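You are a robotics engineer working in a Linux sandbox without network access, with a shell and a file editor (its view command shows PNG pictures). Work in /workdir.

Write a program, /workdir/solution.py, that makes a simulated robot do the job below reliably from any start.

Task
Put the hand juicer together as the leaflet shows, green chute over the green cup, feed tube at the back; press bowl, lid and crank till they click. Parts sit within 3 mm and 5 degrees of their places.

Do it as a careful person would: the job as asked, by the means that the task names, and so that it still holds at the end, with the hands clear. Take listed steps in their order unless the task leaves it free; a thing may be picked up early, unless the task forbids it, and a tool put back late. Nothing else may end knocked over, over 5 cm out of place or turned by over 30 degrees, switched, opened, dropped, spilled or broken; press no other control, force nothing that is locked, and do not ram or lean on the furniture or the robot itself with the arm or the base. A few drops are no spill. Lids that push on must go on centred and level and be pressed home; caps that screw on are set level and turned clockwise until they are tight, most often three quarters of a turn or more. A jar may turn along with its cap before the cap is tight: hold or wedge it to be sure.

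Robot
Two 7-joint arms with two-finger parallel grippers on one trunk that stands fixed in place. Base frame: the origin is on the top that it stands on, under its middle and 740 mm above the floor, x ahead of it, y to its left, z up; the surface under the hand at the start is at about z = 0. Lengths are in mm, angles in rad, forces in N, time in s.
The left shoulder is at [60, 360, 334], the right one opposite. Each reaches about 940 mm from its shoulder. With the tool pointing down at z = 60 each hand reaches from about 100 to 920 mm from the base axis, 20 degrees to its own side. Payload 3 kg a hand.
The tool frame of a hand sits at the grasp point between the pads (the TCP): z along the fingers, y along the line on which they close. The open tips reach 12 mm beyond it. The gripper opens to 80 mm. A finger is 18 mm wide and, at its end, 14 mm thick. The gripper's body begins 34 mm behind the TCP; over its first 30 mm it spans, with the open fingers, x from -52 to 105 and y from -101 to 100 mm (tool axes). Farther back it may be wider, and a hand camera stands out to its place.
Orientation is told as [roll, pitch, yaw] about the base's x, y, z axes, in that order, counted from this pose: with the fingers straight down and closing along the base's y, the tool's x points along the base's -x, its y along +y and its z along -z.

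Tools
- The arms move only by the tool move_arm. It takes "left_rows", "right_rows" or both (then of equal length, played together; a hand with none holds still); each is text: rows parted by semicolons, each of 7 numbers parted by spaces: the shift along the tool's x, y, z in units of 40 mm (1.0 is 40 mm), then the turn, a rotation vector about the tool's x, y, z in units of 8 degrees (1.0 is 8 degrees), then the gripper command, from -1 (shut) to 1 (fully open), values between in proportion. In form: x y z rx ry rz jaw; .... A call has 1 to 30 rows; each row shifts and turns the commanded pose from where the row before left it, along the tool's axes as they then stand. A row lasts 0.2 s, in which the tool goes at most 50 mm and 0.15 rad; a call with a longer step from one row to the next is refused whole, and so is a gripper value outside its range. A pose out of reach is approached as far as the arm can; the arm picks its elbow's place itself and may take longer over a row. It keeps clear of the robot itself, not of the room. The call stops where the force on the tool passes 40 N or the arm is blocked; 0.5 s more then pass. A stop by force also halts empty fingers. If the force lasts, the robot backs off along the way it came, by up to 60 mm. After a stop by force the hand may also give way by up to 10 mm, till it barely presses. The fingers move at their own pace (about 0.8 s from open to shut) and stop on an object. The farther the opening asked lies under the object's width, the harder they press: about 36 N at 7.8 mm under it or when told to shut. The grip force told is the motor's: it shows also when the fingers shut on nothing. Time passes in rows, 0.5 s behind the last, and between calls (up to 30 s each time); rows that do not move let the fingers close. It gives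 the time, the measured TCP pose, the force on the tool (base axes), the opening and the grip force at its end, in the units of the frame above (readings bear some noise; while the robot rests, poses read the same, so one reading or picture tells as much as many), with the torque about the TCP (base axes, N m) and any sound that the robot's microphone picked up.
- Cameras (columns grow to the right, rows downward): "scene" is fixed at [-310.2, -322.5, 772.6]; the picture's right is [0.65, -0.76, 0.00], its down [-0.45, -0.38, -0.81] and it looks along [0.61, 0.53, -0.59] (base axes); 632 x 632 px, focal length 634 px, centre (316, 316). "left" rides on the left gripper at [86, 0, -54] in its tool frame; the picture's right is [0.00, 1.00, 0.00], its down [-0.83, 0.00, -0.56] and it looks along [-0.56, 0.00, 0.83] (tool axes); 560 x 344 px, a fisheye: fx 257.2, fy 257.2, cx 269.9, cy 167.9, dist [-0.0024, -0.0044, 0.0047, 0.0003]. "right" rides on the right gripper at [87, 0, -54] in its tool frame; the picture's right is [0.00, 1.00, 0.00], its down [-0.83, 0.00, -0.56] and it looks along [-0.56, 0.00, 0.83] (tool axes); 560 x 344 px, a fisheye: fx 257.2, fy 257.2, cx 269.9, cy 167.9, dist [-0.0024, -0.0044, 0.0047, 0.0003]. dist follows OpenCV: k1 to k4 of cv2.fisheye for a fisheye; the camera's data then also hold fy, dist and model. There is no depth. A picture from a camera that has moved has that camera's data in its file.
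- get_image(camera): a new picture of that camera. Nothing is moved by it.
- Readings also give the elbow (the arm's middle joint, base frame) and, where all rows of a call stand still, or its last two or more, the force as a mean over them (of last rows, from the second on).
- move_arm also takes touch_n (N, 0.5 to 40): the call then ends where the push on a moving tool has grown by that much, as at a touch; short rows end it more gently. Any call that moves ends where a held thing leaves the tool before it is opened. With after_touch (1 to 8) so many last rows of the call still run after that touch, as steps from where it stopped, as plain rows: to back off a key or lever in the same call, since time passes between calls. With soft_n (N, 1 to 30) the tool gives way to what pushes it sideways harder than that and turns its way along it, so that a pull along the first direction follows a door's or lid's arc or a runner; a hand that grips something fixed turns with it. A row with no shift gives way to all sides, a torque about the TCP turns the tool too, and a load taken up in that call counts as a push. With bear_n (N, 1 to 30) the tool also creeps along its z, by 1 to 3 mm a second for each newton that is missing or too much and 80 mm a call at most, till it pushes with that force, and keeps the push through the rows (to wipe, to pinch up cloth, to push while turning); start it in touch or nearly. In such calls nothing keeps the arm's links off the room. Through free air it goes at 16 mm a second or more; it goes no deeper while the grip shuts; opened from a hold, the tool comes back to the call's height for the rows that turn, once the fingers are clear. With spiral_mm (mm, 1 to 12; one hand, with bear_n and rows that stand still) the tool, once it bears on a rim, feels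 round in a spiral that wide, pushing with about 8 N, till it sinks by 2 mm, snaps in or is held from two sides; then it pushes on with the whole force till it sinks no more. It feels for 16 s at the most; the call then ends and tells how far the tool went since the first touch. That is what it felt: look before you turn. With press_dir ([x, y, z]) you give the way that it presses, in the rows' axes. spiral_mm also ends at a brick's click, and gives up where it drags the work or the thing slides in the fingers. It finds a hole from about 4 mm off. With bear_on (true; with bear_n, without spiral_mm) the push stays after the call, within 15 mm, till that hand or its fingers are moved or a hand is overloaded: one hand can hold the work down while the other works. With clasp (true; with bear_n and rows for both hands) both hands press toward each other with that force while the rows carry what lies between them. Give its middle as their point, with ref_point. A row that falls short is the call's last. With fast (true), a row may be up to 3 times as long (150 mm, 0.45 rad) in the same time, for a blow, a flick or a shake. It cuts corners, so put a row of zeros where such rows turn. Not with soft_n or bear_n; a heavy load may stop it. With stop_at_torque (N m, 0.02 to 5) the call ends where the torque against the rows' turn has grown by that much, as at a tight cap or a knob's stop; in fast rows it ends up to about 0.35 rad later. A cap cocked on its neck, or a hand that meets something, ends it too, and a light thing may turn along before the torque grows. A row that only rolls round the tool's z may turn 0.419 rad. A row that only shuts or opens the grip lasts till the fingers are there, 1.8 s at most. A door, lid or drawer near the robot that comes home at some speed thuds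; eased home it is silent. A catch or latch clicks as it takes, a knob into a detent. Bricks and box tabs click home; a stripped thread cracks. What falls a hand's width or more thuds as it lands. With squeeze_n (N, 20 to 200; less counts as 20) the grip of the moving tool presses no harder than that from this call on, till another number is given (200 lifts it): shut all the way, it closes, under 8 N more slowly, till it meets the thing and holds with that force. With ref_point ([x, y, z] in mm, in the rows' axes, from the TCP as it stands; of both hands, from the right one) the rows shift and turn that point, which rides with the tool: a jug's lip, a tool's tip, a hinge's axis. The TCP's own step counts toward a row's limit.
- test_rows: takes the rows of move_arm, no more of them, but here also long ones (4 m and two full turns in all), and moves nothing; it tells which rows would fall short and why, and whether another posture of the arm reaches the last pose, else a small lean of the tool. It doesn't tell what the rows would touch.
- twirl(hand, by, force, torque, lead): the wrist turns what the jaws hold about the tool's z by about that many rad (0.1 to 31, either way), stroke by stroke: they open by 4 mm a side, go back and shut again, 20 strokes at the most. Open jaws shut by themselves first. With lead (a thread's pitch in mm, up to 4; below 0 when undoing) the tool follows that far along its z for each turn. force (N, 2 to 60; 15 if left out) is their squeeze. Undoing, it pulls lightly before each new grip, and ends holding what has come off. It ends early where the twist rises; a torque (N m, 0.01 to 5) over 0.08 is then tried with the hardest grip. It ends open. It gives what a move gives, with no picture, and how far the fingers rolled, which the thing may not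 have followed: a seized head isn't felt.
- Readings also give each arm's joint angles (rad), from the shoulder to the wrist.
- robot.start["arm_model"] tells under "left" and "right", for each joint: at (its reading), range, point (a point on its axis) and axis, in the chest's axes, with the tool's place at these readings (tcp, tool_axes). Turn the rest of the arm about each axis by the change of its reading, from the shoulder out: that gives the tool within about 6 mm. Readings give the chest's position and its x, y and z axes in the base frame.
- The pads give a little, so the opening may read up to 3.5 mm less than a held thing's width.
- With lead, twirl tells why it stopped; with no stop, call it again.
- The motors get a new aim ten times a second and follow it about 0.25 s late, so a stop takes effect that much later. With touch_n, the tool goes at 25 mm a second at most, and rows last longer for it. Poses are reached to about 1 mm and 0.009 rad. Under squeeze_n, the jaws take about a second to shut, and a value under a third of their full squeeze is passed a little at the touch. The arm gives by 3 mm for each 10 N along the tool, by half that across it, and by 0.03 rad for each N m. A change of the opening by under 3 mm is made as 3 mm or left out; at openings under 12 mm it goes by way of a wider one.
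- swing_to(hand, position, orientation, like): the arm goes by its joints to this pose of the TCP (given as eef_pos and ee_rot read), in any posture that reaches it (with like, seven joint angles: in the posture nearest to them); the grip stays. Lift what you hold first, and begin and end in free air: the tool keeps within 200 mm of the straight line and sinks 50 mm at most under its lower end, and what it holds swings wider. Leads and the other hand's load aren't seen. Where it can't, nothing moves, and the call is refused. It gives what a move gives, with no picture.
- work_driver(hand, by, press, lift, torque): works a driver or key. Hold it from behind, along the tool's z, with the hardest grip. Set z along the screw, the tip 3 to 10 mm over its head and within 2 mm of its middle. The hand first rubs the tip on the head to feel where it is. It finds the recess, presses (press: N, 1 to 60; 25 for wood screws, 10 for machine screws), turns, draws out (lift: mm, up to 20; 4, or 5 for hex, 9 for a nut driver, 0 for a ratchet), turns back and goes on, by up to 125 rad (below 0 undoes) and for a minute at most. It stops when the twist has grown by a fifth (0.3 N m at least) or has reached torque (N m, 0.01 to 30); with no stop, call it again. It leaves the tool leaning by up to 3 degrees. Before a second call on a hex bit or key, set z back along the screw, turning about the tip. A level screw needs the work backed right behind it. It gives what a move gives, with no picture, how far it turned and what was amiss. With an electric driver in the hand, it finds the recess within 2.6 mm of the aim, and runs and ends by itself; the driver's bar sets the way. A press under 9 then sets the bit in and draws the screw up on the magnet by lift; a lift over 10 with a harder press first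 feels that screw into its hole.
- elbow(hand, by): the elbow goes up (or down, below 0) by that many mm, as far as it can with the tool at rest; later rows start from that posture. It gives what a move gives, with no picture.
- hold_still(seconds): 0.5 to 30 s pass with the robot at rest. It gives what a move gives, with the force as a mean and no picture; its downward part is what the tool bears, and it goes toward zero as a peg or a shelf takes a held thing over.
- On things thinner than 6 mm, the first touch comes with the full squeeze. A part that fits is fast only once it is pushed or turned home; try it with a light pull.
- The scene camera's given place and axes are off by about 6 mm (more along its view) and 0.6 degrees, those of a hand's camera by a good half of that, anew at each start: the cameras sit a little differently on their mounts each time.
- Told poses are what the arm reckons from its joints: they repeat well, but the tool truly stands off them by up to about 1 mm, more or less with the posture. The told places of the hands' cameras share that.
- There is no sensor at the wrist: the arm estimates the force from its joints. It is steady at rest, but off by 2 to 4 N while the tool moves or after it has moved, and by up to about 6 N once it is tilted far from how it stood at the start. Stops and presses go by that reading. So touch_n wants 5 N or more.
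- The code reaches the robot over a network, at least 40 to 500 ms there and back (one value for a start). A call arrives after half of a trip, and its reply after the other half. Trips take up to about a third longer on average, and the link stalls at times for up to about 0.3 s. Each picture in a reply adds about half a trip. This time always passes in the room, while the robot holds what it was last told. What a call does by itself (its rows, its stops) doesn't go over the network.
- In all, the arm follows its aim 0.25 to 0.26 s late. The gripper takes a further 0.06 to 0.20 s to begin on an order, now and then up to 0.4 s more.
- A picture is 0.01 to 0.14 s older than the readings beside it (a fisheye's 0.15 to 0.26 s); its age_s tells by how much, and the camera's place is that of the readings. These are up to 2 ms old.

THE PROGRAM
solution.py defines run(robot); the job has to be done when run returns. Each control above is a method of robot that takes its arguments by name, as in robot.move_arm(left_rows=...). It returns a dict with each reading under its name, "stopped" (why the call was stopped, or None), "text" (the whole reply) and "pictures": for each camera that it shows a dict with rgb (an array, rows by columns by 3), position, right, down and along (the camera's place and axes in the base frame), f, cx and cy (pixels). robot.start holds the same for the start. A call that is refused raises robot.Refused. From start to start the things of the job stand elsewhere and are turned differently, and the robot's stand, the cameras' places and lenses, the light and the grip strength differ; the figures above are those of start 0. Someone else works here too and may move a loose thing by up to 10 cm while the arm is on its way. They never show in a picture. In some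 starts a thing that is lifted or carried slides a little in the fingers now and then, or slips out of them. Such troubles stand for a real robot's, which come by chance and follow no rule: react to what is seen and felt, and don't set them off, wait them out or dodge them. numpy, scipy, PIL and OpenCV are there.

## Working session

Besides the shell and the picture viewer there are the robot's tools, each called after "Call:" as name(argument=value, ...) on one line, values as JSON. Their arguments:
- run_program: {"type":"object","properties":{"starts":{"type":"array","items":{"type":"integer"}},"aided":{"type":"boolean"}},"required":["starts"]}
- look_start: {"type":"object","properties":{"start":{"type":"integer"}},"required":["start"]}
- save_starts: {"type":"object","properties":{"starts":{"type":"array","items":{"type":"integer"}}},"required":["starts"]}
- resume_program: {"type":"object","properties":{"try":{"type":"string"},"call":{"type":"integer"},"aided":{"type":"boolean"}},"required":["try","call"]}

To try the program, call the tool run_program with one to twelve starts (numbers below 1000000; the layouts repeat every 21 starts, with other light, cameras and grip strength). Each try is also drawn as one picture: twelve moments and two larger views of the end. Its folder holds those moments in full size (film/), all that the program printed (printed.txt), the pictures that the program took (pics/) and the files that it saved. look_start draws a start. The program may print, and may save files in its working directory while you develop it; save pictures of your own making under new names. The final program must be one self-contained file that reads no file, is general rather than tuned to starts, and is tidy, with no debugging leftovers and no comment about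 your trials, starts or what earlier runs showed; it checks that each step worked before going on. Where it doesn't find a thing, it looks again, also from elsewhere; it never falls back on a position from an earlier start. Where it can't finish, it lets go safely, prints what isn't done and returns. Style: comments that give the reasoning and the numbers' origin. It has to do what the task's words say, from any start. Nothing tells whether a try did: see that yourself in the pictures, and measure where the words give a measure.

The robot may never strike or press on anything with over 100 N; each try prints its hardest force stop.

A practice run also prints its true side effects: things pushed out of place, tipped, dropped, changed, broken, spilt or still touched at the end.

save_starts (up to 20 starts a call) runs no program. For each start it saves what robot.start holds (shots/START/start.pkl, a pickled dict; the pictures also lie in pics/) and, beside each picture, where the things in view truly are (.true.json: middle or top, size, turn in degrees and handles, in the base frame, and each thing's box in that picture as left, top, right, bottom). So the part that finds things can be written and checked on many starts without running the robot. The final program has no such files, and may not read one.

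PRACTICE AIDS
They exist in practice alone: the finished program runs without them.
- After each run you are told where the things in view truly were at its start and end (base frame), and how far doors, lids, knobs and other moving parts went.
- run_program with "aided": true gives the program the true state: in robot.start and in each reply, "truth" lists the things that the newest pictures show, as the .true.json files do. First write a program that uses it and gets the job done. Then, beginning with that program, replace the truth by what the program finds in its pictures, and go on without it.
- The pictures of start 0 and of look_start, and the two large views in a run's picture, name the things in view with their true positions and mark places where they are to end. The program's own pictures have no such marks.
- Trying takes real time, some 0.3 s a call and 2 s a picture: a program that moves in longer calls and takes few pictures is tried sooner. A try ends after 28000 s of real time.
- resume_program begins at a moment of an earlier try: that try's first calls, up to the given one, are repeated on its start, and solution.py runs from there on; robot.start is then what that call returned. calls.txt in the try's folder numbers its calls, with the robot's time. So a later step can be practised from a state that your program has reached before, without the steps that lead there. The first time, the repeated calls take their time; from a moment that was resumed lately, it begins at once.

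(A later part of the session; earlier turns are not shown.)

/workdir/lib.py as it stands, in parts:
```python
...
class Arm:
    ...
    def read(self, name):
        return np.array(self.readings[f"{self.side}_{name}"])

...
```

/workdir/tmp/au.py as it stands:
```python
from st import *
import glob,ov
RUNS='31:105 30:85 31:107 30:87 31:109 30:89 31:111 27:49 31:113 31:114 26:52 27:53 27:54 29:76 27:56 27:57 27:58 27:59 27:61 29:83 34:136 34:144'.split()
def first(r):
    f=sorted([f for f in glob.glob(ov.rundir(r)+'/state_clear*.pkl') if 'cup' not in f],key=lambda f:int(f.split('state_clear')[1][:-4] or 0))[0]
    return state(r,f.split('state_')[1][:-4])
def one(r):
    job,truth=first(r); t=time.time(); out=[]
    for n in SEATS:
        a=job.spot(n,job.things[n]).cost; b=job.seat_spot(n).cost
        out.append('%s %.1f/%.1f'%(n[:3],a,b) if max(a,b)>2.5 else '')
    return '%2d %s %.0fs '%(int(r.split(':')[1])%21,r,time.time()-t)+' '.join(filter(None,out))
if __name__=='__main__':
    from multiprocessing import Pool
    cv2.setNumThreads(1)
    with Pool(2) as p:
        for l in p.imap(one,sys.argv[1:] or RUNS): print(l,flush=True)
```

View /workdir/runs/040_start176/film.png

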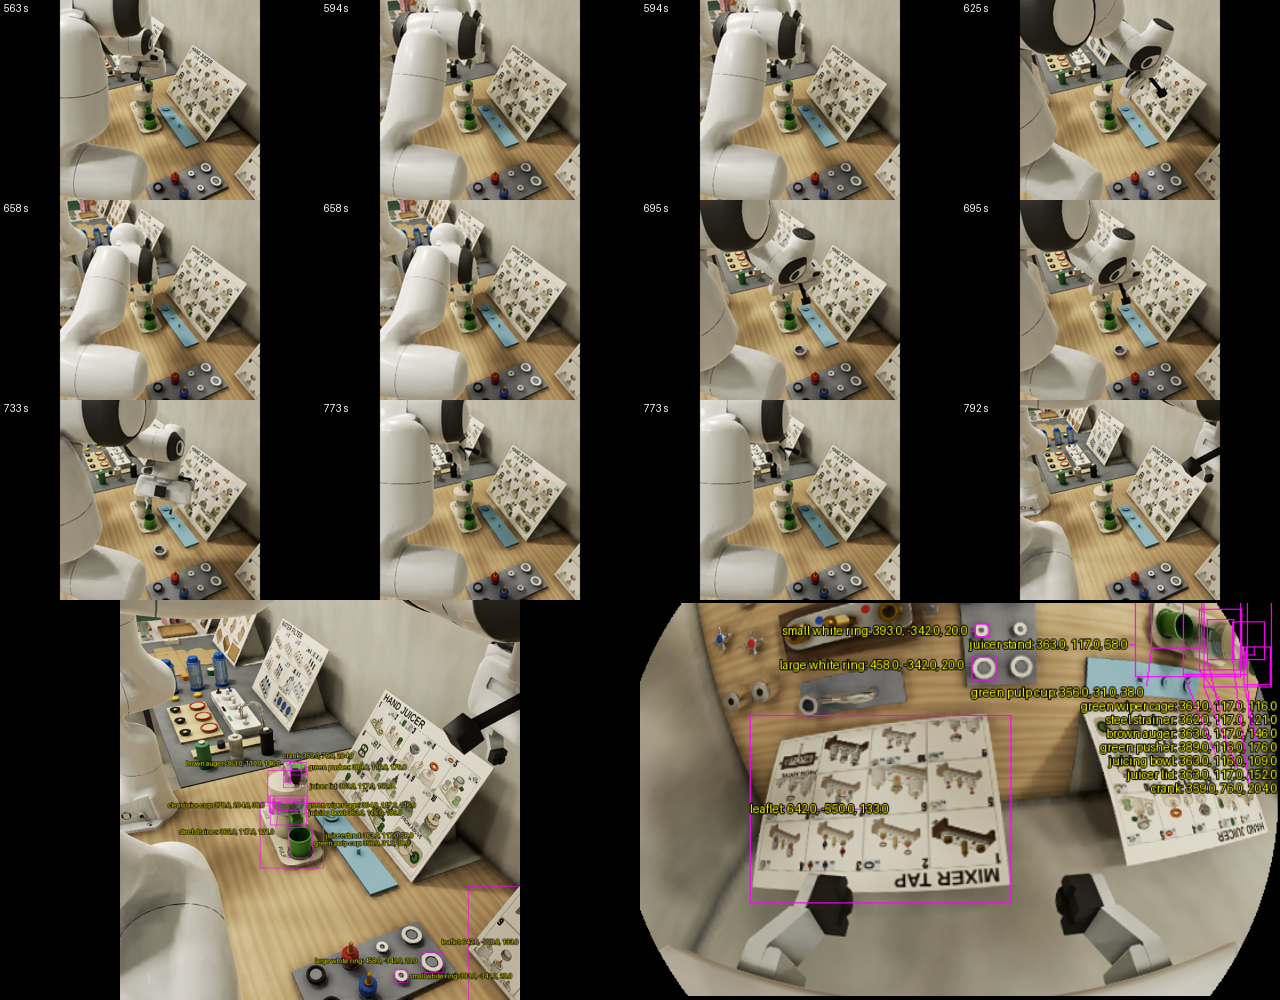

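```bash
cd /workdir && cat src/a_head.py src/b_shapes.py src/c_models.py
```

```text
"""Puts the hand juicer together in the leaflet's order.

Every part is a small model of tubes and boxes. The models' edges are fitted to the hand cameras'
pictures, which gives the parts' poses on the table, in the fingers and on the juicer, and corrects
the cameras' mounts. Each part is then taken with a grasp that is clear of its surroundings at both
ends, lowered by feel, and checked in a picture before the next one is fetched.

Lengths are in mm, angles in rad, forces in N. A pose is a 4 x 4 matrix.
"""
import collections
import contextlib
import copy
import itertools
from functools import cache, cached_property

import cv2
import numpy as np
from scipy import ndimage
from scipy.spatial import ConvexHull, KDTree
from scipy.spatial.transform import Rotation

UP = np.array([0.0, 0.0, 1.0])
HANDS = ("left", "right")


# ---------------------------------------------------------------------------------------------
# Poses

def pose(place=(0, 0, 0), turn=(0, 0, 0)):
    """A pose from a place and a rotation vector."""
    result = np.eye(4)
    result[:3, :3] = cv2.Rodrigues(np.array(turn, float))[0]
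    result[:3, 3] = place
    return result


def yawed(angle, place=(0, 0, 0)):
    return pose(place, (0, 0, angle))


def poses(places, turns):
    """The same for many places and rotation vectors."""
    result = np.tile(np.eye(4), (len(turns), 1, 1))
    result[:, :3, :3] = Rotation.from_rotvec(turns).as_matrix()
    result[:, :3, 3] = places
    return result


def about(point, turns):
    """Many turns about a point."""
    return poses(point, turns) @ pose(-np.asarray(point))


def inverse(frame):
    return np.linalg.inv(frame)


def apply(frame, points):
    """Points given in a frame (or in each of many frames), told in that frame's parent."""
    turned = np.asarray(points, float) @ np.swapaxes(frame[..., :3, :3], -1, -2)
    return turned + (frame[:3, 3] if frame.ndim == 2 else frame[..., None, :3, 3])


def shifted(frame, by):
    """The same pose moved along the base's axes."""
    result = frame.copy()
    result[..., :3, 3] += by
    return result


def drawn_back(tool, by):
    """A tool pose moved back along its own fingers."""
    return tool @ pose(-by * UP)


def rotvec(frame):
    return Rotation.from_matrix(frame[..., :3, :3]).as_rotvec()


def yaw_of(frame):
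    return np.arctan2(frame[1, 0] - frame[0, 1], frame[0, 0] + frame[1, 1])


def tilt_of(frame):
    return np.arccos(np.clip(frame[..., 2, 2], -1, 1))


def wrap(angle):
    return (angle + np.pi) % (2 * np.pi) - np.pi


def length(vectors):
    return np.sqrt(np.einsum("...i,...i", vectors, vectors))


def unit(vectors):
    return vectors / (length(vectors)[..., None] + 1e-9)


def heading(angle):
    return np.stack([np.cos(angle), np.sin(angle), np.zeros_like(angle, float)], -1)


def spread(low, high, step):
    """Evenly spaced values from low to high, no farther apart than step."""
    return np.linspace(low, high, int(np.ceil(abs(high - low) / step)) + 1)


def lattice(*axes):
    return np.stack(np.meshgrid(*axes, indexing="ij"), -1).reshape(-1, len(axes))


# The tool with its fingers straight down, closing along the base's y.
FINGERS_DOWN = pose(turn=(0, np.pi, 0))


def tool_at(place, yaw, pitch=0.0):
    """A tool pose. Its camera is behind it, seen along yaw, and a positive pitch lifts the camera."""
    return yawed(yaw, place) @ pose(turn=(0, pitch, 0)) @ FINGERS_DOWN


# ---------------------------------------------------------------------------------------------
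# Shapes

# Edges are sampled this far apart: about 4 px at the nearest that the hand cameras get.
EDGE_STEP = 1.6
# Solids are shrunk by this much when sight lines are tested, so that they don't hide their own edges.
SKIN = 0.25
# So many edge points are enough to pick a shape out of a picture.
SKETCH_POINTS = 90


def slab(start, way, low, high):
    """The stretch of the lines start + t * way, t in 0..1, that lies between low and high."""
    way = np.where(np.abs(way) < 1e-9, 1e-9, way)
    first, second = (low - start) / way, (high - start) / way
    return np.maximum(np.minimum(first, second), 0), np.minimum(np.maximum(first, second), 1)


class Tube:
    """A cylinder or cone about its frame's z, hollow if bore (the inner radius) is given."""

    def __init__(self, colour, radius, foot, top, bore=0.0, top_radius=None, frame=None):
        self.colour, self.foot, self.top, self.bore = colour, foot, top, bore
        self.radii = np.array([radius, top_radius or radius], float)
        self.frame = np.eye(4) if frame is None else frame

    def circles(self):
        """(radius, height, side of the wall, side of the end face) of each circular edge."""
        outer = [(self.radii[0], self.foot, 1, -1), (self.radii[1], self.top, 1, 1)]
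        inner = [(self.bore, self.foot, -1, -1), (self.bore, self.top, -1, 1)]
        return outer + (inner if self.bore else [])

    def edges(self):
        """Points, tangents and the normals of the two faces that meet there."""
        for radius, height, wall, end in self.circles():
            out = heading(spread(0, 2 * np.pi, min(EDGE_STEP / radius, 0.4))[1:])
            yield radius * out + height * UP, np.cross(UP, out), wall * out, end * UP + 0 * out

    def flanks(self, eye):
        """Points and tangents of the two lines along which the wall turns away from the eye."""
        heights = spread(self.foot, self.top, EDGE_STEP)[1:-1]
        slope = (self.radii[1] - self.radii[0]) / (self.top - self.foot)
        share = (self.radii[0] + slope * (eye[2] - self.foot)) / (np.hypot(eye[0], eye[1]) + 1e-9)
        if abs(share) < 1:
            radii = self.radii[0] + slope * (heights - self.foot)
            for side in (-1, 1):
                out = heading(np.arctan2(eye[1], eye[0]) + side * np.arccos(share))
                points = radii[:, None] * out + heights[:, None] * UP
                yield points, unit(UP + slope * out) + 0 * points

    def spine(self):
        """Points along the axis, each twice: with the radius there, and with its negative."""
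        heights = spread(self.foot, self.top, EDGE_STEP)[1:-1]
        radii = np.interp(heights, (self.foot, self.top), self.radii)
        return [(*apply(self.frame, height * UP), *self.frame[:3, 2], side * radius)
                for side in (-1, 1) for height, radius in zip(heights, radii)]

    def blocks(self, points, eye, skin):
        """Which of the sight lines from the points to the eye pass through this solid."""
        way = eye - points
        enter, leave = slab(points[:, 2], way[:, 2], self.foot + skin, self.top - skin)
        flat, along = points[:, :2], way[:, :2]
        nearest = np.clip(-(flat * along).sum(1) / ((along ** 2).sum(1) + 1e-9), enter, leave)
        steps = np.stack([enter, nearest, leave])
        radii = length(flat + steps[..., None] * along)
        walls = np.interp(points[:, 2] + steps * way[:, 2], (self.foot, self.top), self.radii)
        return (enter < leave) & (radii < walls - skin).any(0) & (radii.max(0) > self.bore + skin * np.sign(self.bore))

    def surface(self, step):
        """Points and normals on the wall and the end faces."""
        rings = [(np.interp(z, (self.foot, self.top), self.radii), z, 1, 0)
                 for z in spread(self.foot, self.top, step / 2)[1::2]]
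        for radius, height, end in ((self.radii[0], self.foot, -1), (self.radii[1], self.top, 1)):
            rings += [(r, height, 0, end) for r in spread(self.bore, radius, step / 2)[1::2]]
        for radius, height, wall, end in rings:
            out = heading(spread(0, 2 * np.pi, min(step / radius, 1.0))[1:])
            yield radius * out + height * UP, wall * out + end * UP


class Box:
    def __init__(self, colour, xs, ys, zs, frame=None):
        self.colour = colour
        self.limits = np.array([xs, ys, zs], float)
        self.frame = np.eye(4) if frame is None else frame

    def edges(self):
        axes = np.eye(3)
        for along, sides in itertools.product(range(3), itertools.product((0, 1), repeat=2)):
            others = [(along + 1) % 3, (along + 2) % 3]
            points = spread(*self.limits[along], EDGE_STEP)[1:-1, None] * axes[along]
            points[:, others] = self.limits[others, sides]
            normals = [(2 * side - 1) * axes[other] + 0 * points for other, side in zip(others, sides)]
            yield points, axes[along] + 0 * points, *normals

    def flanks(self, eye):
        return ()

    def spine(self):
        return ()

    def blocks(self, points, eye, skin):
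        enter, leave = slab(points, eye - points, self.limits[:, 0] + skin, self.limits[:, 1] - skin)
        return enter.max(1) < leave.min(1)

    def surface(self, step):
        for axis, side in itertools.product(range(3), (0, 1)):
            points = lattice(*[[limits[side]] if k == axis else spread(*limits, step / 2)[1::2]
                               for k, limits in enumerate(self.limits)])
            yield points, (2 * side - 1) * np.eye(3)[axis] + 0 * points


class Shape:
    """A rigid thing made of solids."""

    def __init__(self, *solids):
        self.solids = solids
        self.inverses = [inverse(solid.frame) for solid in solids]
        self.sharp = [np.vstack(column) for column in zip(*map(self.open_edges, solids))]
        patches = [(apply(solid.frame, points), normals @ solid.frame[:3, :3].T, [solid.colour] * len(points))
                   for solid in solids for points, normals in solid.surface(6)]
        self.skin, self.normals, self.colours = (np.concatenate(column) for column in zip(*patches))
        self.points = np.vstack([self.skin, self.sharp[0][::3]])
        self.low, self.high = self.points.min(0), self.points.max(0)
        self.middle = (self.low + self.high) / 2
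        self.reach = length(self.points - self.middle).max()
        spine = np.array([row for solid in solids for row in solid.spine()], np.float32).reshape(-1, 7)
        stride = (len(self.sharp[0]) + len(spine)) // SKETCH_POINTS + 1
        self.sparse = [np.float32(column[::stride]) for column in self.sharp]
        self.spine = spine[stride // 2::stride]
        # Each colour gets as many samples, however small its patch: the green chute tells the bowl best.
        random, palette = np.random.default_rng(0), np.unique(self.colours)
        self.swatches = np.concatenate([random.choice(np.flatnonzero(self.colours == colour), 24) for colour in palette])

    @cached_property
    def floors(self):
        """The planes that the shape can lie on: their outward normals, and how high its weight then is."""
        planes = ConvexHull(self.points).equations
        return planes[:, :3], -planes[:, :3] @ self.skin.mean(0) - planes[:, 3]

    def floor_near(self, down, angle):
        """The plane that the shape would tip onto within some angle, if there is one."""
        normals, heights = self.floors
        near = normals @ down > np.cos(angle)
        return normals[near][heights[near].argmin()] if near.any() else None

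    def cloud(self, step):
        """Points all over the shape, no farther apart than step."""
        faces = [apply(solid.frame, points) for solid in self.solids for points, _ in solid.surface(step)]
        return np.vstack([*faces, self.sharp[0][::int(step / EDGE_STEP)]])

    def open_edges(self, solid):
        """A solid's edges, but for the seams where another one of its colour carries a face on."""
        points, *vectors = (np.vstack(column) for column in zip(*solid.edges()))
        points = apply(solid.frame, points)
        tangents, first, second = (vector @ solid.frame[:3, :3].T for vector in vectors)

        def buried(offset):
            places = points + 0.3 * offset
            return np.any([other.blocks(apply(into, places), apply(into, places + 0.001), 0)
                           for other, into in zip(self.solids, self.inverses) if other.colour == solid.colour], 0)

        seam = (buried(first - 0.35 * second) | buried(second - 0.35 * first)) & ~buried(first + second)
        return [column[~seam] for column in (points, tangents, first, second)]

    def hides(self, points, eye, skin=SKIN):
        """Which points (in this shape's frame) it hides from the eye. Clear plastic hides too, since
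        it bends what is seen through it."""
        hidden = np.zeros(len(points), bool)
        for solid, into in zip(self.solids, self.inverses):
            hidden |= solid.blocks(apply(into, points), apply(into, eye), skin)
        return hidden

    def outline(self, eye):
        """Points and tangents of the edges that show from the eye, and which lie against the background."""
        points, tangents, first, second = self.sharp
        sight = eye - points
        facing = ((first * sight).sum(1) > 0).astype(int) + ((second * sight).sum(1) > 0)
        pieces = [(points[facing > 0], tangents[facing > 0], facing[facing > 0] == 1)]
        for solid, into in zip(self.solids, self.inverses):
            for line, along in solid.flanks(apply(into, eye)):
                pieces.append((apply(solid.frame, line), along @ solid.frame[:3, :3].T, np.ones(len(line), bool)))
        points, tangents, against = (np.concatenate(column) for column in zip(*pieces))
        shows = ~self.hides(points, eye)
        return points[shows], tangents[shows], against[shows]

    def sketch(self, eyes):
        """A thinned outline from each of many eyes, blind to what hides what: points, tangents, weights."""
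        points, tangents, first, second = self.sparse
        facing = sum((eyes @ normals.T > (normals * points).sum(1)).astype(int) for normals in (first, second))
        centres, axes, radii = self.spine[:, :3], self.spine[:, 3:6], self.spine[:, 6:]
        sideways = np.cross(axes, unit(eyes[:, None] - centres))
        return (np.hstack([np.broadcast_to(points, (len(eyes), *points.shape)), centres + radii * unit(sideways)]),
                np.vstack([tangents, axes]), np.hstack([np.float32([0, 1, 0.6])[facing], length(sideways)]))


def joined(members):
    """One shape of many, each given with its pose."""
    solids = []
    for shape, frame in members:
        for solid in map(copy.copy, shape.solids):
            solid.frame = frame @ solid.frame
            solids.append(solid)
    return Shape(*solids)


class Wire:
    """Broken lines that always show as edges."""

    def __init__(self, *lines):
        stretches = [(start, end - start) for line in np.array(lines) for start, end in zip(line, line[1:])]
        shares = np.linspace(0.1, 0.9, 12)[:, None]
        self.points = np.vstack([start + shares * way for start, way in stretches])
        self.tangents = np.vstack([unit(way) + 0 * shares for _, way in stretches])

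    def outline(self, eye):
        return self.points, self.tangents, np.ones(len(self.points), bool)


# ---------------------------------------------------------------------------------------------
# The juicer

# All sizes are measured on the parts. Each frame lies at the middle of the part's foot, and on the
# finished juicer all are turned like the stand's: x toward PULP, y toward the back.
CUP_REACH = 86.0
TUBE_OFFSET = 27.3
KNOB_REACH = 76.5


def cup(colour):
    return Shape(Tube(colour, 24.2, 0, 51.8, bore=24.0, top_radius=27.1), Tube(colour, 24.4, 0, 3))


COLUMN = [Tube("cream", 40.2, 12, 79.7, top_radius=36.1), Tube("cream", 36.1, 79.7, 82, top_radius=34.7),
          Tube("steel", 11, 82, 96.2), Tube("steel", 11, 96.2, 98, top_radius=9.5),
          Tube("steel", 5, 98, 114.7), Tube("steel", 5, 114.7, 116, top_radius=3.5)]
PLATE = [Box("cream", (-97.7, 97.7), (-52, 52), (0, 12)), Box("cream", (-125, 125), (-24.7, 24.7), (0, 12)),
         *[Tube("cream", 27.3, 0, 12, frame=pose((x, y, 0))) for x in (-97.7, 97.7) for y in (-24.7, 24.7)],
         Tube("green", 31, 12, 12.5, bore=25.5, frame=pose((CUP_REACH, 0, 0))),
         Tube("steel", 31, 12, 12.5, bore=25.5, frame=pose((-CUP_REACH, 0, 0)))]
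BOWL = [Tube("clear", 42, 0, 46.3, bore=39), Tube("clear", 40, 0, 3.7, bore=11.6)]
OUTLETS = [Box("green", (41.8, 73.9), (-13, 13), (1.5, 5.2)), Box("green", (41.8, 73.9), (10.2, 13), (1.5, 16.1)),
           Box("green", (41.8, 73.9), (-13, -10.2), (1.5, 16.1)),
           Tube("steel", 5.3, 42, 69.8, frame=pose((0, 0, 7.5), (0, -np.pi / 2, 0)))]
LID = [Tube("cream", 45.7, 0, 31.9, bore=42.5), Tube("cream", 43, 28, 31.9, bore=6.3)]
KNOB = [Tube("black", radius, foot, top, top_radius=top_radius, frame=pose((KNOB_REACH, 0, 0)))
        for radius, foot, top, top_radius in ((7.8, 29.2, 43, 11), (11, 43, 55.2, 11), (11, 55.2, 63, 7))]

SHAPES = {
    "stand": Shape(*PLATE, *COLUMN),
    "clear cup": cup("clear"),
    "green cup": cup("green"),
    "sieve": Shape(Tube("chrome", 28.5, 10.2, 17.7, bore=19.7), Tube("chrome", 21, 0, 10.2, bore=19.7),
                   Tube("chrome", 20, 0, 4)),
    "ring": Shape(Tube("orange", 23.8, 0, 3.8, bore=11.6)),
    "bowl": Shape(*BOWL, *OUTLETS),
    # The cage's six thin bars are left out, so that its turn needn't be known.
    "cage": Shape(Tube("green", 37.8, 0, 7.1, bore=34.1), Tube("green", 37.8, 40.7, 52, bore=34.1)),
    "strainer": Shape(Tube("black", 29, 51.8, 61.2, bore=25.5), Tube("mesh", 25.4, 3, 51.8, top_radius=27.5),
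                      Tube("black", 25.4, 0, 3, bore=11)),
    "auger": Shape(Tube("brown", 19.3, 0, 48.7, top_radius=19.5), Tube("steel", 6, 48.7, 74.3),
                   Tube("steel", 4, 74.3, 94.5)),
    "washer": Shape(Tube("white", 13.7, 0, 4.3, bore=6.8)),
    "lid": Shape(*LID, Tube("cream", 18.5, 31.9, 51.4, bore=15.4, frame=pose((0, TUBE_OFFSET, 0)))),
    "pusher": Shape(Tube("green", 18.3, 18, 30), Tube("green", 18.3, 30, 32.1, top_radius=16.5),
                    Tube("green", 14.4, 1.4, 18)),
    "crank": Shape(Tube("steel", 7.3, 0, 30.9), Box("steel", (0, 83.5), (-6, 6), (24, 29.2)), *KNOB),
}
# The things that aren't round, each with a round piece by which it is first spotted.
CORES = {"stand": Shape(*COLUMN), "bowl": Shape(*BOWL), "lid": Shape(*LID), "crank": Shape(*KNOB)}

# Middle and spread of each colour, as logarithms of brightness, red / green and blue / green, in a
# light in which the table's wood has the first one.
WOOD = np.array([5.0, 0.12, -0.27])
TONES = {
    "black": ((3.8, 0.1, -0.17), (0.8, 0.2, 0.3)), "brown": ((4.0, 0.34, -0.43), (0.7, 0.18, 0.3)),
    "clear": ((4.95, 0.02, -0.16), (0.4, 0.1, 0.13)), "cream": ((5.25, 0.04, -0.12), (0.35, 0.1, 0.14)),
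    "green": ((4.3, -0.38, -0.7), (0.9, 0.27, 0.36)), "orange": ((4.75, 0.57, -0.84), (0.55, 0.24, 0.34)),
    "steel": ((4.9, 0.05, -0.12), (0.8, 0.15, 0.2)), "mesh": ((3.6, 0.14, -0.22), (1.3, 0.18, 0.25)),
    "white": ((5.3, -0.03, -0.02), (0.35, 0.1, 0.12)), "chrome": ((5.0, 0.0, -0.04), (0.8, 0.08, 0.12)),
    "blue": ((5.0, -0.3, 0.08), (0.6, 0.1, 0.12)),
}

# Where the parts' feet end up in the stand's frame, in the leaflet's order.
SEATS = {
    "clear cup": (-CUP_REACH, 0, 12), "green cup": (CUP_REACH, 0, 12), "sieve": (-CUP_REACH, 0, 54),
    "ring": (0, 0, 82), "bowl": (0, 0, 86), "cage": (0, 0, 90), "strainer": (0, 0, 90), "auger": (0, 0, 98),
    "washer": (0, 0, 148), "lid": (0, 0, 126), "pusher": (0, TUBE_OFFSET, 160), "crank": (0, 0, 174),
}
# Till they are pressed, these rest so much higher.
PROUD = {"bowl": 1.3, "lid": 2.2, "crank": 1.7}
# These have no guide that centres them.
UNGUIDED = ("clear cup", "green cup", "sieve")
```

```bash
cd /workdir && cat src/d_view.py src/f_arm.py
```

```text
def finger_boxes(width):
    """Both fingers at an opening, in the tool's frame: pad and tip, slanted shank, and root."""
    spans = [((0, 14), (-6, 12)), ((6, 21), (-20, -6)), ((4, 26), (-36, -20))]
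    return [Box("hand", (-9, 9), sorted(side * (width / 2 + np.array(ys))), zs)
            for side in (-1, 1) for ys, zs in spans]


# The corners of a black pad as its hand's camera sees them, counted from the pad's face.
PAD_CORNERS = [(-7.7, 0.3, -6.5), (-7.7, 7.75, -6.5), (9.9, 8.9, -5.8), (9.9, 8.85, 8.0), (9.9, 1.3, 8.0)]
# The gripper's body, which widens away from the fingers, the box on its back and the camera on its stalk.
BODY_BOXES = [Box("hand", (-20, 20), (-101, 101), (-55, -34)), Box("hand", (-31, 31), (-104, 104), (-105, -55)),
              Box("hand", (-54, -20), (-18, 18), (-88, -48)), Box("hand", (72, 106), (-14, 14), (-78, -42)),
              Box("hand", (25, 80), (-6, 6), (-90, -62))]
# The hand's camera, the line along which it looks, and one 11 degrees above that, well clear of the fingers.
CAMERA, AXIS, GAZE = np.array([86, 0, -54]), unit(np.array([-0.56, 0, 0.83])), unit(np.array([-0.39, 0, 0.92]))


# ---------------------------------------------------------------------------------------------
# Pictures

# Brightness and two colour differences: clear plastic differs from the wood mostly in colour.
OPPONENT = np.array([[1 / 3, 1 / 3, 1 / 3], [0.7, -0.7, 0], [0.45, 0.45, -0.9]], np.float32)
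# Beyond this many px from the middle the fisheye's picture fades to black.
LENS_RADIUS = 268
# The slope (share of the brightness per px) at which an edge counts half; the grain gives a third of it.
HALF_EDGE = 0.02


def sample(image, pixels):
    """Bilinear samples of an image at pixel places of any shape."""
    flat = pixels.reshape(-1, 2).astype(np.float32)
    rows = np.resize(flat, (len(flat) // 1024 + 1, 1024, 2))
    values = cv2.remap(image, rows, None, cv2.INTER_LINEAR)
    return values.reshape(-1, *image.shape[2:])[:len(flat)].reshape(*pixels.shape[:-1], *image.shape[2:])


def disc(radius):
    return cv2.getStructuringElement(cv2.MORPH_ELLIPSE, (2 * radius + 1, 2 * radius + 1))


class Mount:
    """Where a hand's camera sits: as told, and the correction that its own pictures call for."""

    def __init__(self):
        self.readings = []
        self.fix = np.eye(4)
        # By how much the light and the camera shift all TONES.
        self.cast = np.zeros(3, np.float32)

    def learn(self, tool, camera):
        self.readings.append(inverse(tool) @ camera)
        mean = np.mean(self.readings, 0)
        self.told = pose(mean[:3, 3], rotvec(mean))

    def calibrate(self, views):
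        """Moves the camera till the finger pads lie where they show, in views with one opening.
        Returns whether the pads were found."""
        # The brightest of all pictures wipes out the room and leaves the black pads.
        merged = View({**views[0].picture, "rgb": np.max([view.rgb for view in views], 0)}, self, 0)
        merged.hand = []
        half = np.mean([view.width for view in views]) / 2
        pads = Wire(*[[(x, side * (half + y), z) for x, y, z in PAD_CORNERS] for side in (-1, 1)])
        fit = Fit([merged], pads, np.eye(4), [3, 3, 4, 0.004, 0.004, 0.005], self.told @ self.fix, carried=True)
        if fit.score > 0.55:
            self.fix = inverse(self.told) @ inverse(fit.frame) @ self.told @ self.fix
        return fit.score > 0.55


class View:
    """One picture of a hand's camera, with the geometry to look things up in it."""

    def __init__(self, picture, mount, width):
        self.picture, self.rgb = picture, picture["rgb"]
        self.mount, self.width = mount, width
        axes = np.array([picture["right"], picture["down"], picture["along"]]).T
        self.told = pose(picture["position"], Rotation.from_matrix(axes).as_rotvec())
        self.focal, self.centre = float(picture["f"]), np.array([picture["cx"], picture["cy"]], np.float32)
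        self.lens = [*map(float, picture["dist"][::-1]), 1.0]
        self.hand = finger_boxes(width) + BODY_BOXES[:2]
        # The shape and pose of what the hand holds, once they are known.
        self.load = []
        # 0 along the edges that are known to belong to other things than the one that is looked for.
        self.unclaimed = np.ones(self.rgb.shape[:2], np.float32)
        self.smooth = cv2.GaussianBlur(self.rgb.astype(np.float32), (0, 0), 0.7)

    @cached_property
    def slopes(self):
        """Slopes count relative to the brightness round about, so that edges in shadow count as much."""
        level = cv2.GaussianBlur(self.smooth.mean(2), (0, 0), 5)[..., None] + 40
        return [np.gradient(self.smooth @ OPPONENT.T, axis=axis) / level for axis in (1, 0)]

    @cached_property
    def grain(self):
        """The edges' directions as doubled angles, so that those of a texture cancel out. They are
        blurred over about 2 mm on the table, half the step of a search."""
        by_x, by_y = self.slopes
        doubled = np.dstack([(by_y ** 2 - by_x ** 2).sum(2), -2 * (by_x * by_y).sum(2)])
        doubled /= (by_x ** 2 + by_y ** 2).sum(2, keepdims=True) + HALF_EDGE ** 2
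        return cv2.GaussianBlur(doubled * self.unclaimed[..., None], (0, 0), 1.6 * self.focal / max(self.told[2, 3], 200))

    @cached_property
    def tones(self):
        # 8 is added since the grain would rule the colour of what is nearly black.
        red, green, blue = np.moveaxis(self.smooth + 8, 2, 0)
        return np.log(np.dstack([(red + green + blue) / 3, red / green, blue / green]))

    def share_of(self, colour):
        """The share of the picture that has one of the TONES."""
        middle, width = TONES[colour]
        return (length((self.tones - self.mount.cast - middle) / width) < 2).mean()

    def without(self, things):
        """The same view, but that nothing will be matched to the edges of some things."""
        rest, claimed = copy.copy(self), np.zeros_like(self.unclaimed)
        for shape, frame in things:
            columns, rows = np.rint(Trace(self, shape, frame, 1).pixels).astype(int).T
            claimed[rows, columns] = 1
        rest.unclaimed = 1 - cv2.dilate(claimed, disc(2))
        vars(rest).pop("grain", None)
        return rest

    @property
    def camera(self):
        return self.told @ self.mount.fix

    @property
    def tool(self):
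        """The tool's pose. The camera's told pose is free of the noise that the tool's reading bears."""
        return self.told @ inverse(self.mount.told)

    def project(self, points):
        into = inverse(self.camera).astype(np.float32)
        local = np.asarray(points, np.float32) @ into[:3, :3].T + into[:3, 3]
        off_axis = np.hypot(local[..., 0], local[..., 1]) + 1e-6
        angle = np.arctan2(off_axis, local[..., 2])
        bent = self.focal * angle * np.polyval(np.float32(self.lens), angle * angle)
        return self.centre + local[..., :2] * (bent / off_axis)[..., None]

    def rays(self, pixels):
        offset = (pixels - self.centre) / self.focal
        angle = bent = length(offset)
        for _ in range(3):
            angle = bent / np.polyval(self.lens, angle * angle)
        local = np.concatenate([unit(offset) * np.sin(angle)[..., None], np.cos(angle)[..., None]], -1)
        return local @ self.camera[:3, :3].T

    def frames(self, pixels, border=3):
        """Which pixel places lie in the lit part of the picture."""
        size = np.array(self.rgb.shape[1::-1])
        inside = ((pixels > border) & (pixels < size - 1 - border)).all(-1)
        return inside & (length(pixels - size / 2) < LENS_RADIUS)

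    def behind_hand(self, points, margin):
        into = inverse(self.tool)
        points, eye = apply(into, points), apply(into, self.camera[:3, 3])
        return sum((box.blocks(points, eye, -margin) for box in self.hand), np.zeros(len(points))) > 0

    def shows(self, points, others=()):
        """Which points are in the picture and hidden neither by the hand nor by the other things."""
        shown = self.frames(self.project(points)) & ~self.behind_hand(points, 1.5)
        eye = self.camera[:3, 3]
        for shape, frame in [*others, *self.load]:
            if shown.any():
                into = inverse(frame)
                local, local_eye = apply(into, points[shown]), apply(into, eye)
                if length(np.cross(unit(local - local_eye), shape.middle - local_eye)).min() < shape.reach:
                    shown[shown] = ~shape.hides(local, local_eye)
        return shown


# ---------------------------------------------------------------------------------------------
# Fitting shapes to pictures

# A shape's edges err together (light, rounded corners), so this many samples count as one measurement.
SAMPLES_PER_MEASURE = 6


class Trace:
    """A shape's visible edges in one view, and how edge-like the picture is along each one's normal."""

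    def __init__(self, view, shape, frame, reach, others=()):
        eye = view.camera[:3, 3]
        points, tangents, against = shape.outline(apply(inverse(frame), eye))
        points, tangents = apply(frame, points), tangents @ frame[:3, :3].T
        self.whole = len(points)
        shown = view.shows(points, others)
        self.points, tangents, self.against = points[shown], tangents[shown], against[shown]
        self.pixels = view.project(self.points)
        along = view.project(self.points + tangents) - self.pixels
        self.weights = np.minimum(length(along) * EDGE_STEP / 3, 1) * np.where(self.against, 1, 0.6)
        along = unit(along)
        self.normals = along[:, ::-1] * (1, -1)
        # px along the normal for each mm that a point moves in space
        across = unit(np.cross(self.points - eye, tangents))
        self.levers = across * ((view.project(self.points + across) - self.pixels) * self.normals).sum(1)[:, None]
        self.offsets = spread(-reach, reach, 0.5)
        places = self.pixels[:, None] + self.offsets[:, None] * self.normals[:, None]
        by_x, by_y = (sample(slope, places) for slope in view.slopes)
        crossing, running = (length(by_x * way[:, None, :1] + by_y * way[:, None, 1:])
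                             for way in (self.normals, along))
        self.slope = crossing
        self.strength = sample(view.unclaimed, places) * crossing ** 2 / (crossing ** 2 + 4 * running ** 2 + HALF_EDGE ** 2)

    def peaks(self):
        """Where along the normals the edges lie (px, between samples), and how strong they are."""
        before, here, after = self.slope[:, :-2], self.slope[:, 1:-1], self.slope[:, 2:]
        is_peak = (here > before) & (here >= after)
        between = 0.25 * (after - before) / np.where(is_peak, 2 * here - before - after, 1)
        return self.offsets[1:-1] + between * is_peak, self.strength[:, 1:-1] * is_peak

    def ridges(self, blur):
        """The peaks as a profile again, each spread over about blur px."""
        places, strengths = self.peaks()
        best = np.zeros_like(self.slope)
        span = int(4 * blur) + 1
        padded_places, padded = (np.pad(a, ((0, 0), (span + 1, span + 1))) for a in (places, strengths))
        for start in range(2 * span + 1):
            window = slice(start, start + best.shape[1])
            bell = np.exp(-0.5 * ((padded_places[:, window] - self.offsets) / blur) ** 2)
            best = np.maximum(best, padded[:, window] * bell)
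        return best

    def pull(self, moved, blur):
        """For edges moved by so many px: where the picture wants them, and how firmly (0 to 1)."""
        places, strengths = self.peaks()
        votes = strengths * np.exp(-0.5 * ((places - moved[:, None]) / blur) ** 2)
        total = votes.sum(1) + 1e-9
        return (votes * places).sum(1) / total, total / (total + 0.25)

    def by_motion(self, frame):
        """px for each mm and rad that the thing moves along and about the axes of frame."""
        arms = np.cross(self.points - frame[:3, 3], self.levers)
        return np.hstack([self.levers @ frame[:3, :3], arms @ frame[:3, :3]])

    def support(self):
        return (self.weights * self.ridges(0.9)[:, len(self.offsets) // 2]).sum()


def settle(traces, jacobians, errors, sigmas, blurs):
    """The step of the unknowns that brings the traced edges onto the pictures' edges, and its
    covariance. errors tells how far the unknowns already are from what is expected of them."""
    step = np.zeros(len(sigmas))
    for blur in blurs:
        normal, right = np.diag(sigmas ** -2.0), -errors / sigmas ** 2
        for trace, jacobian in zip(traces, jacobians):
            wanted, firmness = trace.pull(jacobian @ step, blur)
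            weighted = jacobian.T * (trace.weights * firmness / (SAMPLES_PER_MEASURE * 0.5 ** 2))
            normal += weighted @ jacobian
            right += weighted @ wanted
        step = np.linalg.solve(normal, right)
    return step, np.linalg.inv(normal)


def moved_by(frame, axes, step):
    """frame after a step (shift and turn) along and about the given axes."""
    return axes @ pose(step[:3], step[3:]) @ inverse(axes) @ frame


class Fit:
    """The pose of a shape that suits some views best, near an expected pose.

    sigmas are the doubts about that pose along and about the given axes (by default its own).
    With carried, the poses are in the tool's frame. score is the share of the visible edges that the
    pictures bear out, last_score the same for the last picture alone, and shown the share of the edges
    that the best view has sight of."""

    def __init__(self, views, shape, frame, sigmas, axes=None, others=(), carried=False):
        sigmas = np.array(sigmas, float)
        axes = frame if axes is None else axes
        bases = [view.tool if carried else np.eye(4) for view in views]

        def trace_all(step, reach):
            placed = moved_by(frame, axes, step)
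            pivot = shifted(axes, axes[:3, :3] @ step[:3])
            traces = [Trace(view, shape, base @ placed, reach, others) for view, base in zip(views, bases)]
            return traces, [trace.by_motion(base @ pivot) for trace, base in zip(traces, bases)]

        step = self.search(trace_all, sigmas)
        for blurs in ((1.5, 1.2, 1.0, 1.0), (1.0, 0.8, 0.7, 0.7)):
            more, self.covariance = settle(*trace_all(step, 4), step, sigmas, blurs)
            step = step + more
        traces = trace_all(step, 3)[0]
        self.step, self.frame = step, moved_by(frame, axes, step)
        self.shown = max(len(trace.points) / max(trace.whole, 1) for trace in traces)
        supports, weights = np.transpose([(trace.support(), trace.weights.sum()) for trace in traces])
        self.score, self.last_score = supports.sum() / max(weights.sum(), 20), supports[-1] / max(weights[-1], 20)

    @staticmethod
    def search(trace_all, sigmas):
        """The best of many random steps, drawn ever closer round the best ones so far. Plain descent
        would catch on the wrong edge of a thin wall."""
        traces, jacobians = trace_all(np.zeros(6), 1)
        jacobian = np.vstack(jacobians)
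        if not len(jacobian):
            return np.zeros(6)
        reach = np.clip(np.ceil(2.5 * np.percentile(length(jacobian * sigmas), 80)), 4, 40)
        traces = trace_all(np.zeros(6), reach)[0]
        weights = np.concatenate([trace.weights for trace in traces])
        some = slice(None, None, len(weights) // 400 + 1)
        ridges = np.vstack([trace.ridges(1.1) for trace in traces])[some] * weights[some, None]
        ridges[:, [0, -1]] = 0
        random = np.random.default_rng(0)
        best = np.zeros((1, 6))
        for scale in (1.3, 0.5, 0.25, 0.12, 0.06):
            steps = np.vstack([best, random.choice(best, 1200) + random.normal(size=(1200, 6)) * sigmas * scale])
            columns = np.clip(np.rint(2 * (steps @ jacobian[some].T + reach)), 0, ridges.shape[1] - 1).astype(int)
            scores = ridges[np.arange(len(ridges)), columns].sum(1) / weights[some].sum()
            best = steps[np.argsort(0.002 * ((steps / sigmas) ** 2).sum(1) - scores)[:12]]
        return best[0]


# ---------------------------------------------------------------------------------------------
# Arms

# move_arm's units, and steps a little under its limits of 50 mm and 0.15 rad a row.
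ROW_MM, ROW_RAD = 40.0, np.radians(8)
STEP_MM, STEP_RAD = 45.0, 0.14
FULLY_OPEN = 80.0
# The gripper's body and the last joint, in the tool's frame. Their points lie too close for the auger's pin to pass.
BODY_SOLIDS = [*BODY_BOXES, Tube("hand", 48, -290, -105)]
BODY = np.float32(Shape(*BODY_SOLIDS).cloud(11))
# The forearm, in a frame at the wrist with x toward the elbow. Along z, the wrist's axis, it
# stands far out toward the robot's middle.
FOREARM = np.float32(Shape(Tube("hand", 53, -56, 130), Box("hand", (0, 150), (-45, 45), (45, 125)),
                           Tube("hand", 60, 110, 250, frame=pose(turn=(0, np.pi / 2, 0)))).cloud(13))


class Kinematics:
    """An arm's joints, to tell comfortable tool poses from strained ones for many poses at once."""

    # Elbow up, forearm sloping down, fingers straight down.
    PLAIN = np.array([0, 0.2, 0, 2.2, 0, 1.15, 0])

    def __init__(self, model, chest):
        self.at, self.axes = np.array(model["at"]), unit(np.array(model["axis"]))
        self.points = apply(chest, model["point"])
        self.low, self.high = np.array(model["range"]).T
        self.tool = chest @ pose(model["tcp"], Rotation.from_matrix(np.transpose(model["tool_axes"])).as_rotvec())
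        self.shoulder = self.points[0]

    def chain(self, angles):
        """For each set of joint angles: the tool's pose, and a point and the direction of each axis."""
        frames = np.tile(np.eye(4), (len(angles), 1, 1))
        points, axes = [], []
        for point, axis, turns in zip(self.points, self.axes, (angles - self.at).T):
            points.append(frames[:, :3, :3] @ point + frames[:, :3, 3])
            axes.append(frames[:, :3, :3] @ axis)
            frames = frames @ about(point, turns[:, None] * axis)
        return frames @ self.tool, np.stack(points, 1), np.stack(axes, 1)

    def hull(self, angles):
        """For each set of joint angles: points on the arm from the fingers' roots to near the elbow."""
        tools, points, axes = self.chain(angles)
        # The left arm is the right one's mirror image.
        mirror = np.sign(self.shoulder[1])
        x, z = mirror * axes[:, 4], -mirror * axes[:, 5]
        forearms = FOREARM @ np.float32(np.stack([x, np.cross(z, x), z], 1)) + np.float32(points[:, None, 5])
        return np.hstack([np.float32(apply(tools, BODY)), forearms])

    def distance(self, point):
        return length((point - self.shoulder)[:2])

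    def bearing(self, tools):
        return np.arctan2(tools[..., 1, 3] - self.shoulder[1], tools[..., 0, 3] - self.shoulder[0])

    def solve(self, tools):
        """Joint angles for the poses, with the elbow as upright as may be, and how strained each
        posture is (infinite where there is none)."""
        angles = np.tile(self.PLAIN, (len(tools), 1))
        up_first, up_last = np.sign(self.chain(angles[:1])[2][0, [0, 6], 2])
        angles[:, 0] = up_first * self.bearing(tools)
        roll = up_last * (np.arctan2(-tools[:, 0, 1], tools[:, 1, 1]) - self.bearing(tools))
        middle = (self.low[6] + self.high[6]) / 2
        angles[:, 6] = middle + wrap(roll - middle)
        for _ in range(20):
            now, points, axes = self.chain(angles)
            # 300 mm weigh as much as a rad.
            jacobian = np.concatenate([np.cross(axes, now[:, None, :3, 3] - points) / 300, axes], 2)
            error = np.hstack([(tools - now)[:, :3, 3] / 300, rotvec(tools @ inverse(now))])
            beyond = angles - np.clip(angles, self.low + 0.1, self.high - 0.1)
            springs = 0.3 * (beyond != 0) + 2e-4 * (np.arange(7) == 2)
            slack = np.where(beyond != 0, beyond, angles)
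            normal = jacobian @ jacobian.transpose(0, 2, 1) + (springs + 2e-3)[..., None] * np.eye(7)
            step = np.linalg.solve(normal, jacobian @ error[..., None] - (springs * slack)[..., None])[..., 0]
            angles += step / np.maximum(1, np.abs(step).max(1, keepdims=True) / 0.4)
        margins = np.hstack([angles - self.low, self.high - angles])
        strain = 4 * np.exp(-margins / 0.12).sum(1) + angles[:, 2] ** 2 + 0.15 * angles[:, 4] ** 2
        return angles, np.where((length(error) < 0.004) & (margins.min(1) > 0.07), strain, np.inf)

    def between(self, start, goal):
        """Joint angles that lead evenly from one pose to another: round the arm's own foot, and the
        way round that the wrist can take."""
        first, last = self.solve(np.array([start, goal]))[0]
        return np.linspace(first, last, int(np.abs(last - first).max() / 0.045) + 2)

    def stages(self, start, goal, count):
        """The two poses and some on the way between them, at most count steps of 0.045 rad apart."""
        angles = self.between(start, goal)
        return np.array([start, *self.chain(angles[spread(0, len(angles) - 1, count).astype(int)])[0][1:-1], goal])


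def rows_between(start, way, step_mm, step_rad):
    """The shifts and turns, in the tool's axes, that lead from a pose straight through the given ones."""
    rows = []
    for goal in way:
        shift, turn = goal[:3, 3] - start[:3, 3], rotvec(inverse(start) @ goal)
        count = int(max(1, np.ceil(length(shift) / step_mm), np.ceil(length(turn) / step_rad)))
        for done in range(count):
            axes = (start @ pose(turn=turn * done / count))[:3, :3]
            rows.append([*(shift @ axes / count / ROW_MM), *(turn / count / ROW_RAD)])
        start = goal
    return rows


class Arm:
    def __init__(self, robot, side, readings):
        """readings is the dict of the latest readings, which both arms keep up to date."""
        self.robot, self.side, self.readings = robot, side, readings
        chest = pose(readings["chest position"], Rotation.from_matrix(np.transpose(readings["chest axes"])).as_rotvec())
        self.kinematics = Kinematics(readings["arm_model"][side], chest)
        self.mount = Mount()
        # Rows count from the commanded pose, which the robot doesn't tell: it is kept track of here.
        self.aim = self.tool
        self.opening = FULLY_OPEN
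        self.clicked = False
        # Poses at which something went wrong, so that they and their like are shunned.
        self.snags = []

    def read(self, name):
        return np.array(self.readings[f"{self.side}_{name}"])

    @property
    def tool(self):
        return pose(self.read("eef_pos"), Rotation.from_euler("xyz", self.read("ee_rot")).as_rotvec()) @ FINGERS_DOWN

    @property
    def width(self):
        return float(self.read("width"))

    def text(self, rows):
        jaw = self.opening / FULLY_OPEN * 2 - 1
        return {f"{self.side}_rows": ";".join(" ".join(f"{value:.5f}" for value in [*row, jaw]) for row in rows)}

    def note(self, reply):
        """Takes in a reply. Returns whether the call ran to its end."""
        self.readings.update(reply)
        self.clicked |= any(word in reply.get("heard", "") for word in ("snap", "click"))
        if reply["stopped"] or any("out of reach" in key for key in reply):
            # The robot then takes the place where it is for the commanded one.
            self.aim = self.tool
            return False
        return True

    def play(self, rows, **options):
        """Runs rows in as many calls as it takes. Returns whether all of them ran to their end."""
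        return all(self.note(self.robot.move_arm(**self.text(rows[first:first + 30]), **options))
                   for first in range(0, len(rows), 30))

    def arrived(self, goal):
        gap = inverse(goal) @ self.tool
        # In free air a gap means that the count has gone astray; under a load it is the arm's give.
        astray = (length(gap[:3, 3]) > 2.5 or length(rotvec(gap)) > 0.015) and length(self.read("ft_force")) < 9
        self.aim = self.tool if astray else goal
        return length(gap[:3, 3]) < 6

    def move(self, *way, step=STEP_MM, **options):
        """Goes straight from pose to pose. Returns whether it got to the last one."""
        return self.play(rows_between(self.aim, way, step, STEP_RAD), **options) and self.arrived(way[-1])

    def swing(self, goal):
        """Goes to a pose by the joints, and so ends in the posture that the plans reckon with: on long
        ways by rows the elbow wanders off sideways. Returns whether it got there."""
        turn = Rotation.from_matrix((goal @ inverse(FINGERS_DOWN))[:3, :3]).as_euler("xyz")
        try:
            reply = self.robot.swing_to(hand=self.side, position=goal[:3, 3].tolist(), orientation=turn.tolist(),
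                                        like=self.kinematics.solve(goal[None])[0][0].tolist())
        except self.robot.Refused:
            return self.move(*self.kinematics.stages(self.aim, goal, 3)[1:])
        return self.note(reply) and self.arrived(goal)

    def grip(self, opening, **options):
        self.opening = opening
        self.play([[0] * 6], **options)

    def reaches(self, way):
        """Asks the robot whether it can follow the poses; it also knows about its mast and other arm."""
        try:
            reply = self.robot.test_rows(**self.text(rows_between(self.aim, way, np.inf, np.inf)))
        except self.robot.Refused:
            return False
        return not any("fall short" in key for key in reply)

    def look(self):
        # A picture is up to 0.26 s old, so the arm has to have been at rest for that long.
        self.play([[0] * 6])
        view = View(self.robot.get_image(camera=self.side)["pictures"][self.side], self.mount, self.width)
        self.mount.learn(self.tool, view.told)
        # The joints' friction holds the tool some 0.7 mm off its aim; from here on rows make up for that.
        self.aim = view.tool
        return view

    def station(self, bearing, radius, height, pitch=0.0):
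        """A tool pose told from the arm's foot, with the hand's camera looking outward."""
        return tool_at(self.kinematics.shoulder * (1, 1, 0) + radius * heading(bearing) + height * UP, bearing, pitch)
```

```bash
cd /workdir && cp -r src tmp/src_040 && awk 'length>120{print FILENAME":"FNR": "length}' src/*.py; python3 - <<'E'
import ast,re,collections
t=open('/workdir/lib.py').read(); tree=ast.parse(t)
defs=set()
for n in ast.walk(tree):
    if isinstance(n,(ast.FunctionDef,ast.ClassDef)): defs.add(n.name)
    if isinstance(n,ast.Name) and isinstance(n.ctx,ast.Store): defs.add(n.id)
    if isinstance(n,ast.Attribute) and isinstance(n.ctx,ast.Store): defs.add(n.attr)
    if isinstance(n,ast.arg): defs.add(n.arg)
    if isinstance(n,ast.alias): defs.add((n.asname or n.name).split('.')[0])
loads=collections.Counter()
for n in ast.walk(tree):
    if isinstance(n,ast.Name) and isinstance(n.ctx,ast.Load): loads[n.id]+=1
    if isinstance(n,ast.Attribute) and isinstance(n.ctx,ast.Load): loads[n.attr]+=1
print(sorted(d for d in defs if not loads[d]))
# unused locals / args
for f in ast.walk(tree):
    if isinstance(f,ast.FunctionDef):
        st={n.id for n in ast.walk(f) if isinstance(n,ast.Name) and isinstance(n.ctx,ast.Store)}|{a.arg for a in f.args.args}
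        ld={n.id for n in ast.walk(f) if isinstance(n,ast.Name) and isinstance(n.ctx,ast.Load)}
        u=st-ld-{'_','self'}
        if u: print(f.name,u)
E
grep -n "\.step\b\|\.low\b\|\.high\b\|\.rays\|\.against\|\.whole" src/*.py | cut -c1-140; python3 -m pyflakes lib.py 2>&1 | head
```

```text
src/b_shapes.py:132: 121
src/d_view.py:99: 122
src/d_view.py:202: 124
src/e_find.py:87: 123
src/e_find.py:134: 126
src/e_find.py:152: 121
src/g_room.py:47: 125
src/g_room.py:60: 127
src/g_room.py:156: 125
src/g_room.py:168: 152
src/h_plan.py:59: 135
src/h_plan.py:69: 121
src/h_plan.py:155: 124
src/i_job.py:223: 122
src/i_job.py:355: 123
src/i_job.py:475: 125
src/i_job.py:515: 124
src/i_job.py:594: 130
src/i_job.py:611: 125
src/i_job.py:755: 126
['_', '__init__', 'covariance', 'distance', 'run']
flanks {'eye'}
outline {'eye'}
src/b_shapes.py:123:        self.low, self.high = self.points.min(0), self.points.max(0)
src/b_shapes.py:124:        self.middle = (self.low + self.high) / 2
src/d_view.py:185:        self.whole = len(points)
src/d_view.py:187:        self.points, tangents, self.against = points[shown], tangents[shown], against[shown]
src/d_view.py:190:        self.weights = np.minimum(length(along) * EDGE_STEP / 3, 1) * np.where(self.against, 1, 0.6)
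src/d_view.py:283:        self.step, self.frame = step, moved_by(frame, axes, step)
src/d_view.py:284:        self.shown = max(len(trace.points) / max(trace.whole, 1) for trace in traces)
src/f_arm.py:26:        self.low, self.high = np.array(model["range"]).T
src/f_arm.py:62:        middle = (self.low[6] + self.high[6]) / 2
src/f_arm.py:69:            beyond = angles - np.clip(angles, self.low + 0.1, self.high - 0.1)
src/f_arm.py:75:        margins = np.hstack([angles - self.low, self.high - angles])
python3.13: No module named pyflakes
```

```bash
cd /workdir && python3 - <<'E'
import ast,collections
t=open('/workdir/lib.py').read(); tree=ast.parse(t)
attr=set(); 
for c in ast.walk(tree):
    if isinstance(c,ast.ClassDef): attr|={f.name for f in c.body if isinstance(f,ast.FunctionDef)}
    if isinstance(c,ast.Attribute) and isinstance(c.ctx,ast.Store): attr.add(c.attr)
L={n.attr for n in ast.walk(tree) if isinstance(n,ast.Attribute) and isinstance(n.ctx,ast.Load)}
print(attr-L)
E
grep -n "\.rays(\|\.step\b" devjob.py ov.py tmp/pj.py | cut -c1-80
```

```text
{'covariance', 'distance', '__init__', 'rays', 'step'}
devjob.py:52:    if who not in('sighting','fit_near') or sys._getframe(2).f_code
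devjob.py:58:    if len(views)<4 and who not in('find','<listcomp>') and (who!='
```

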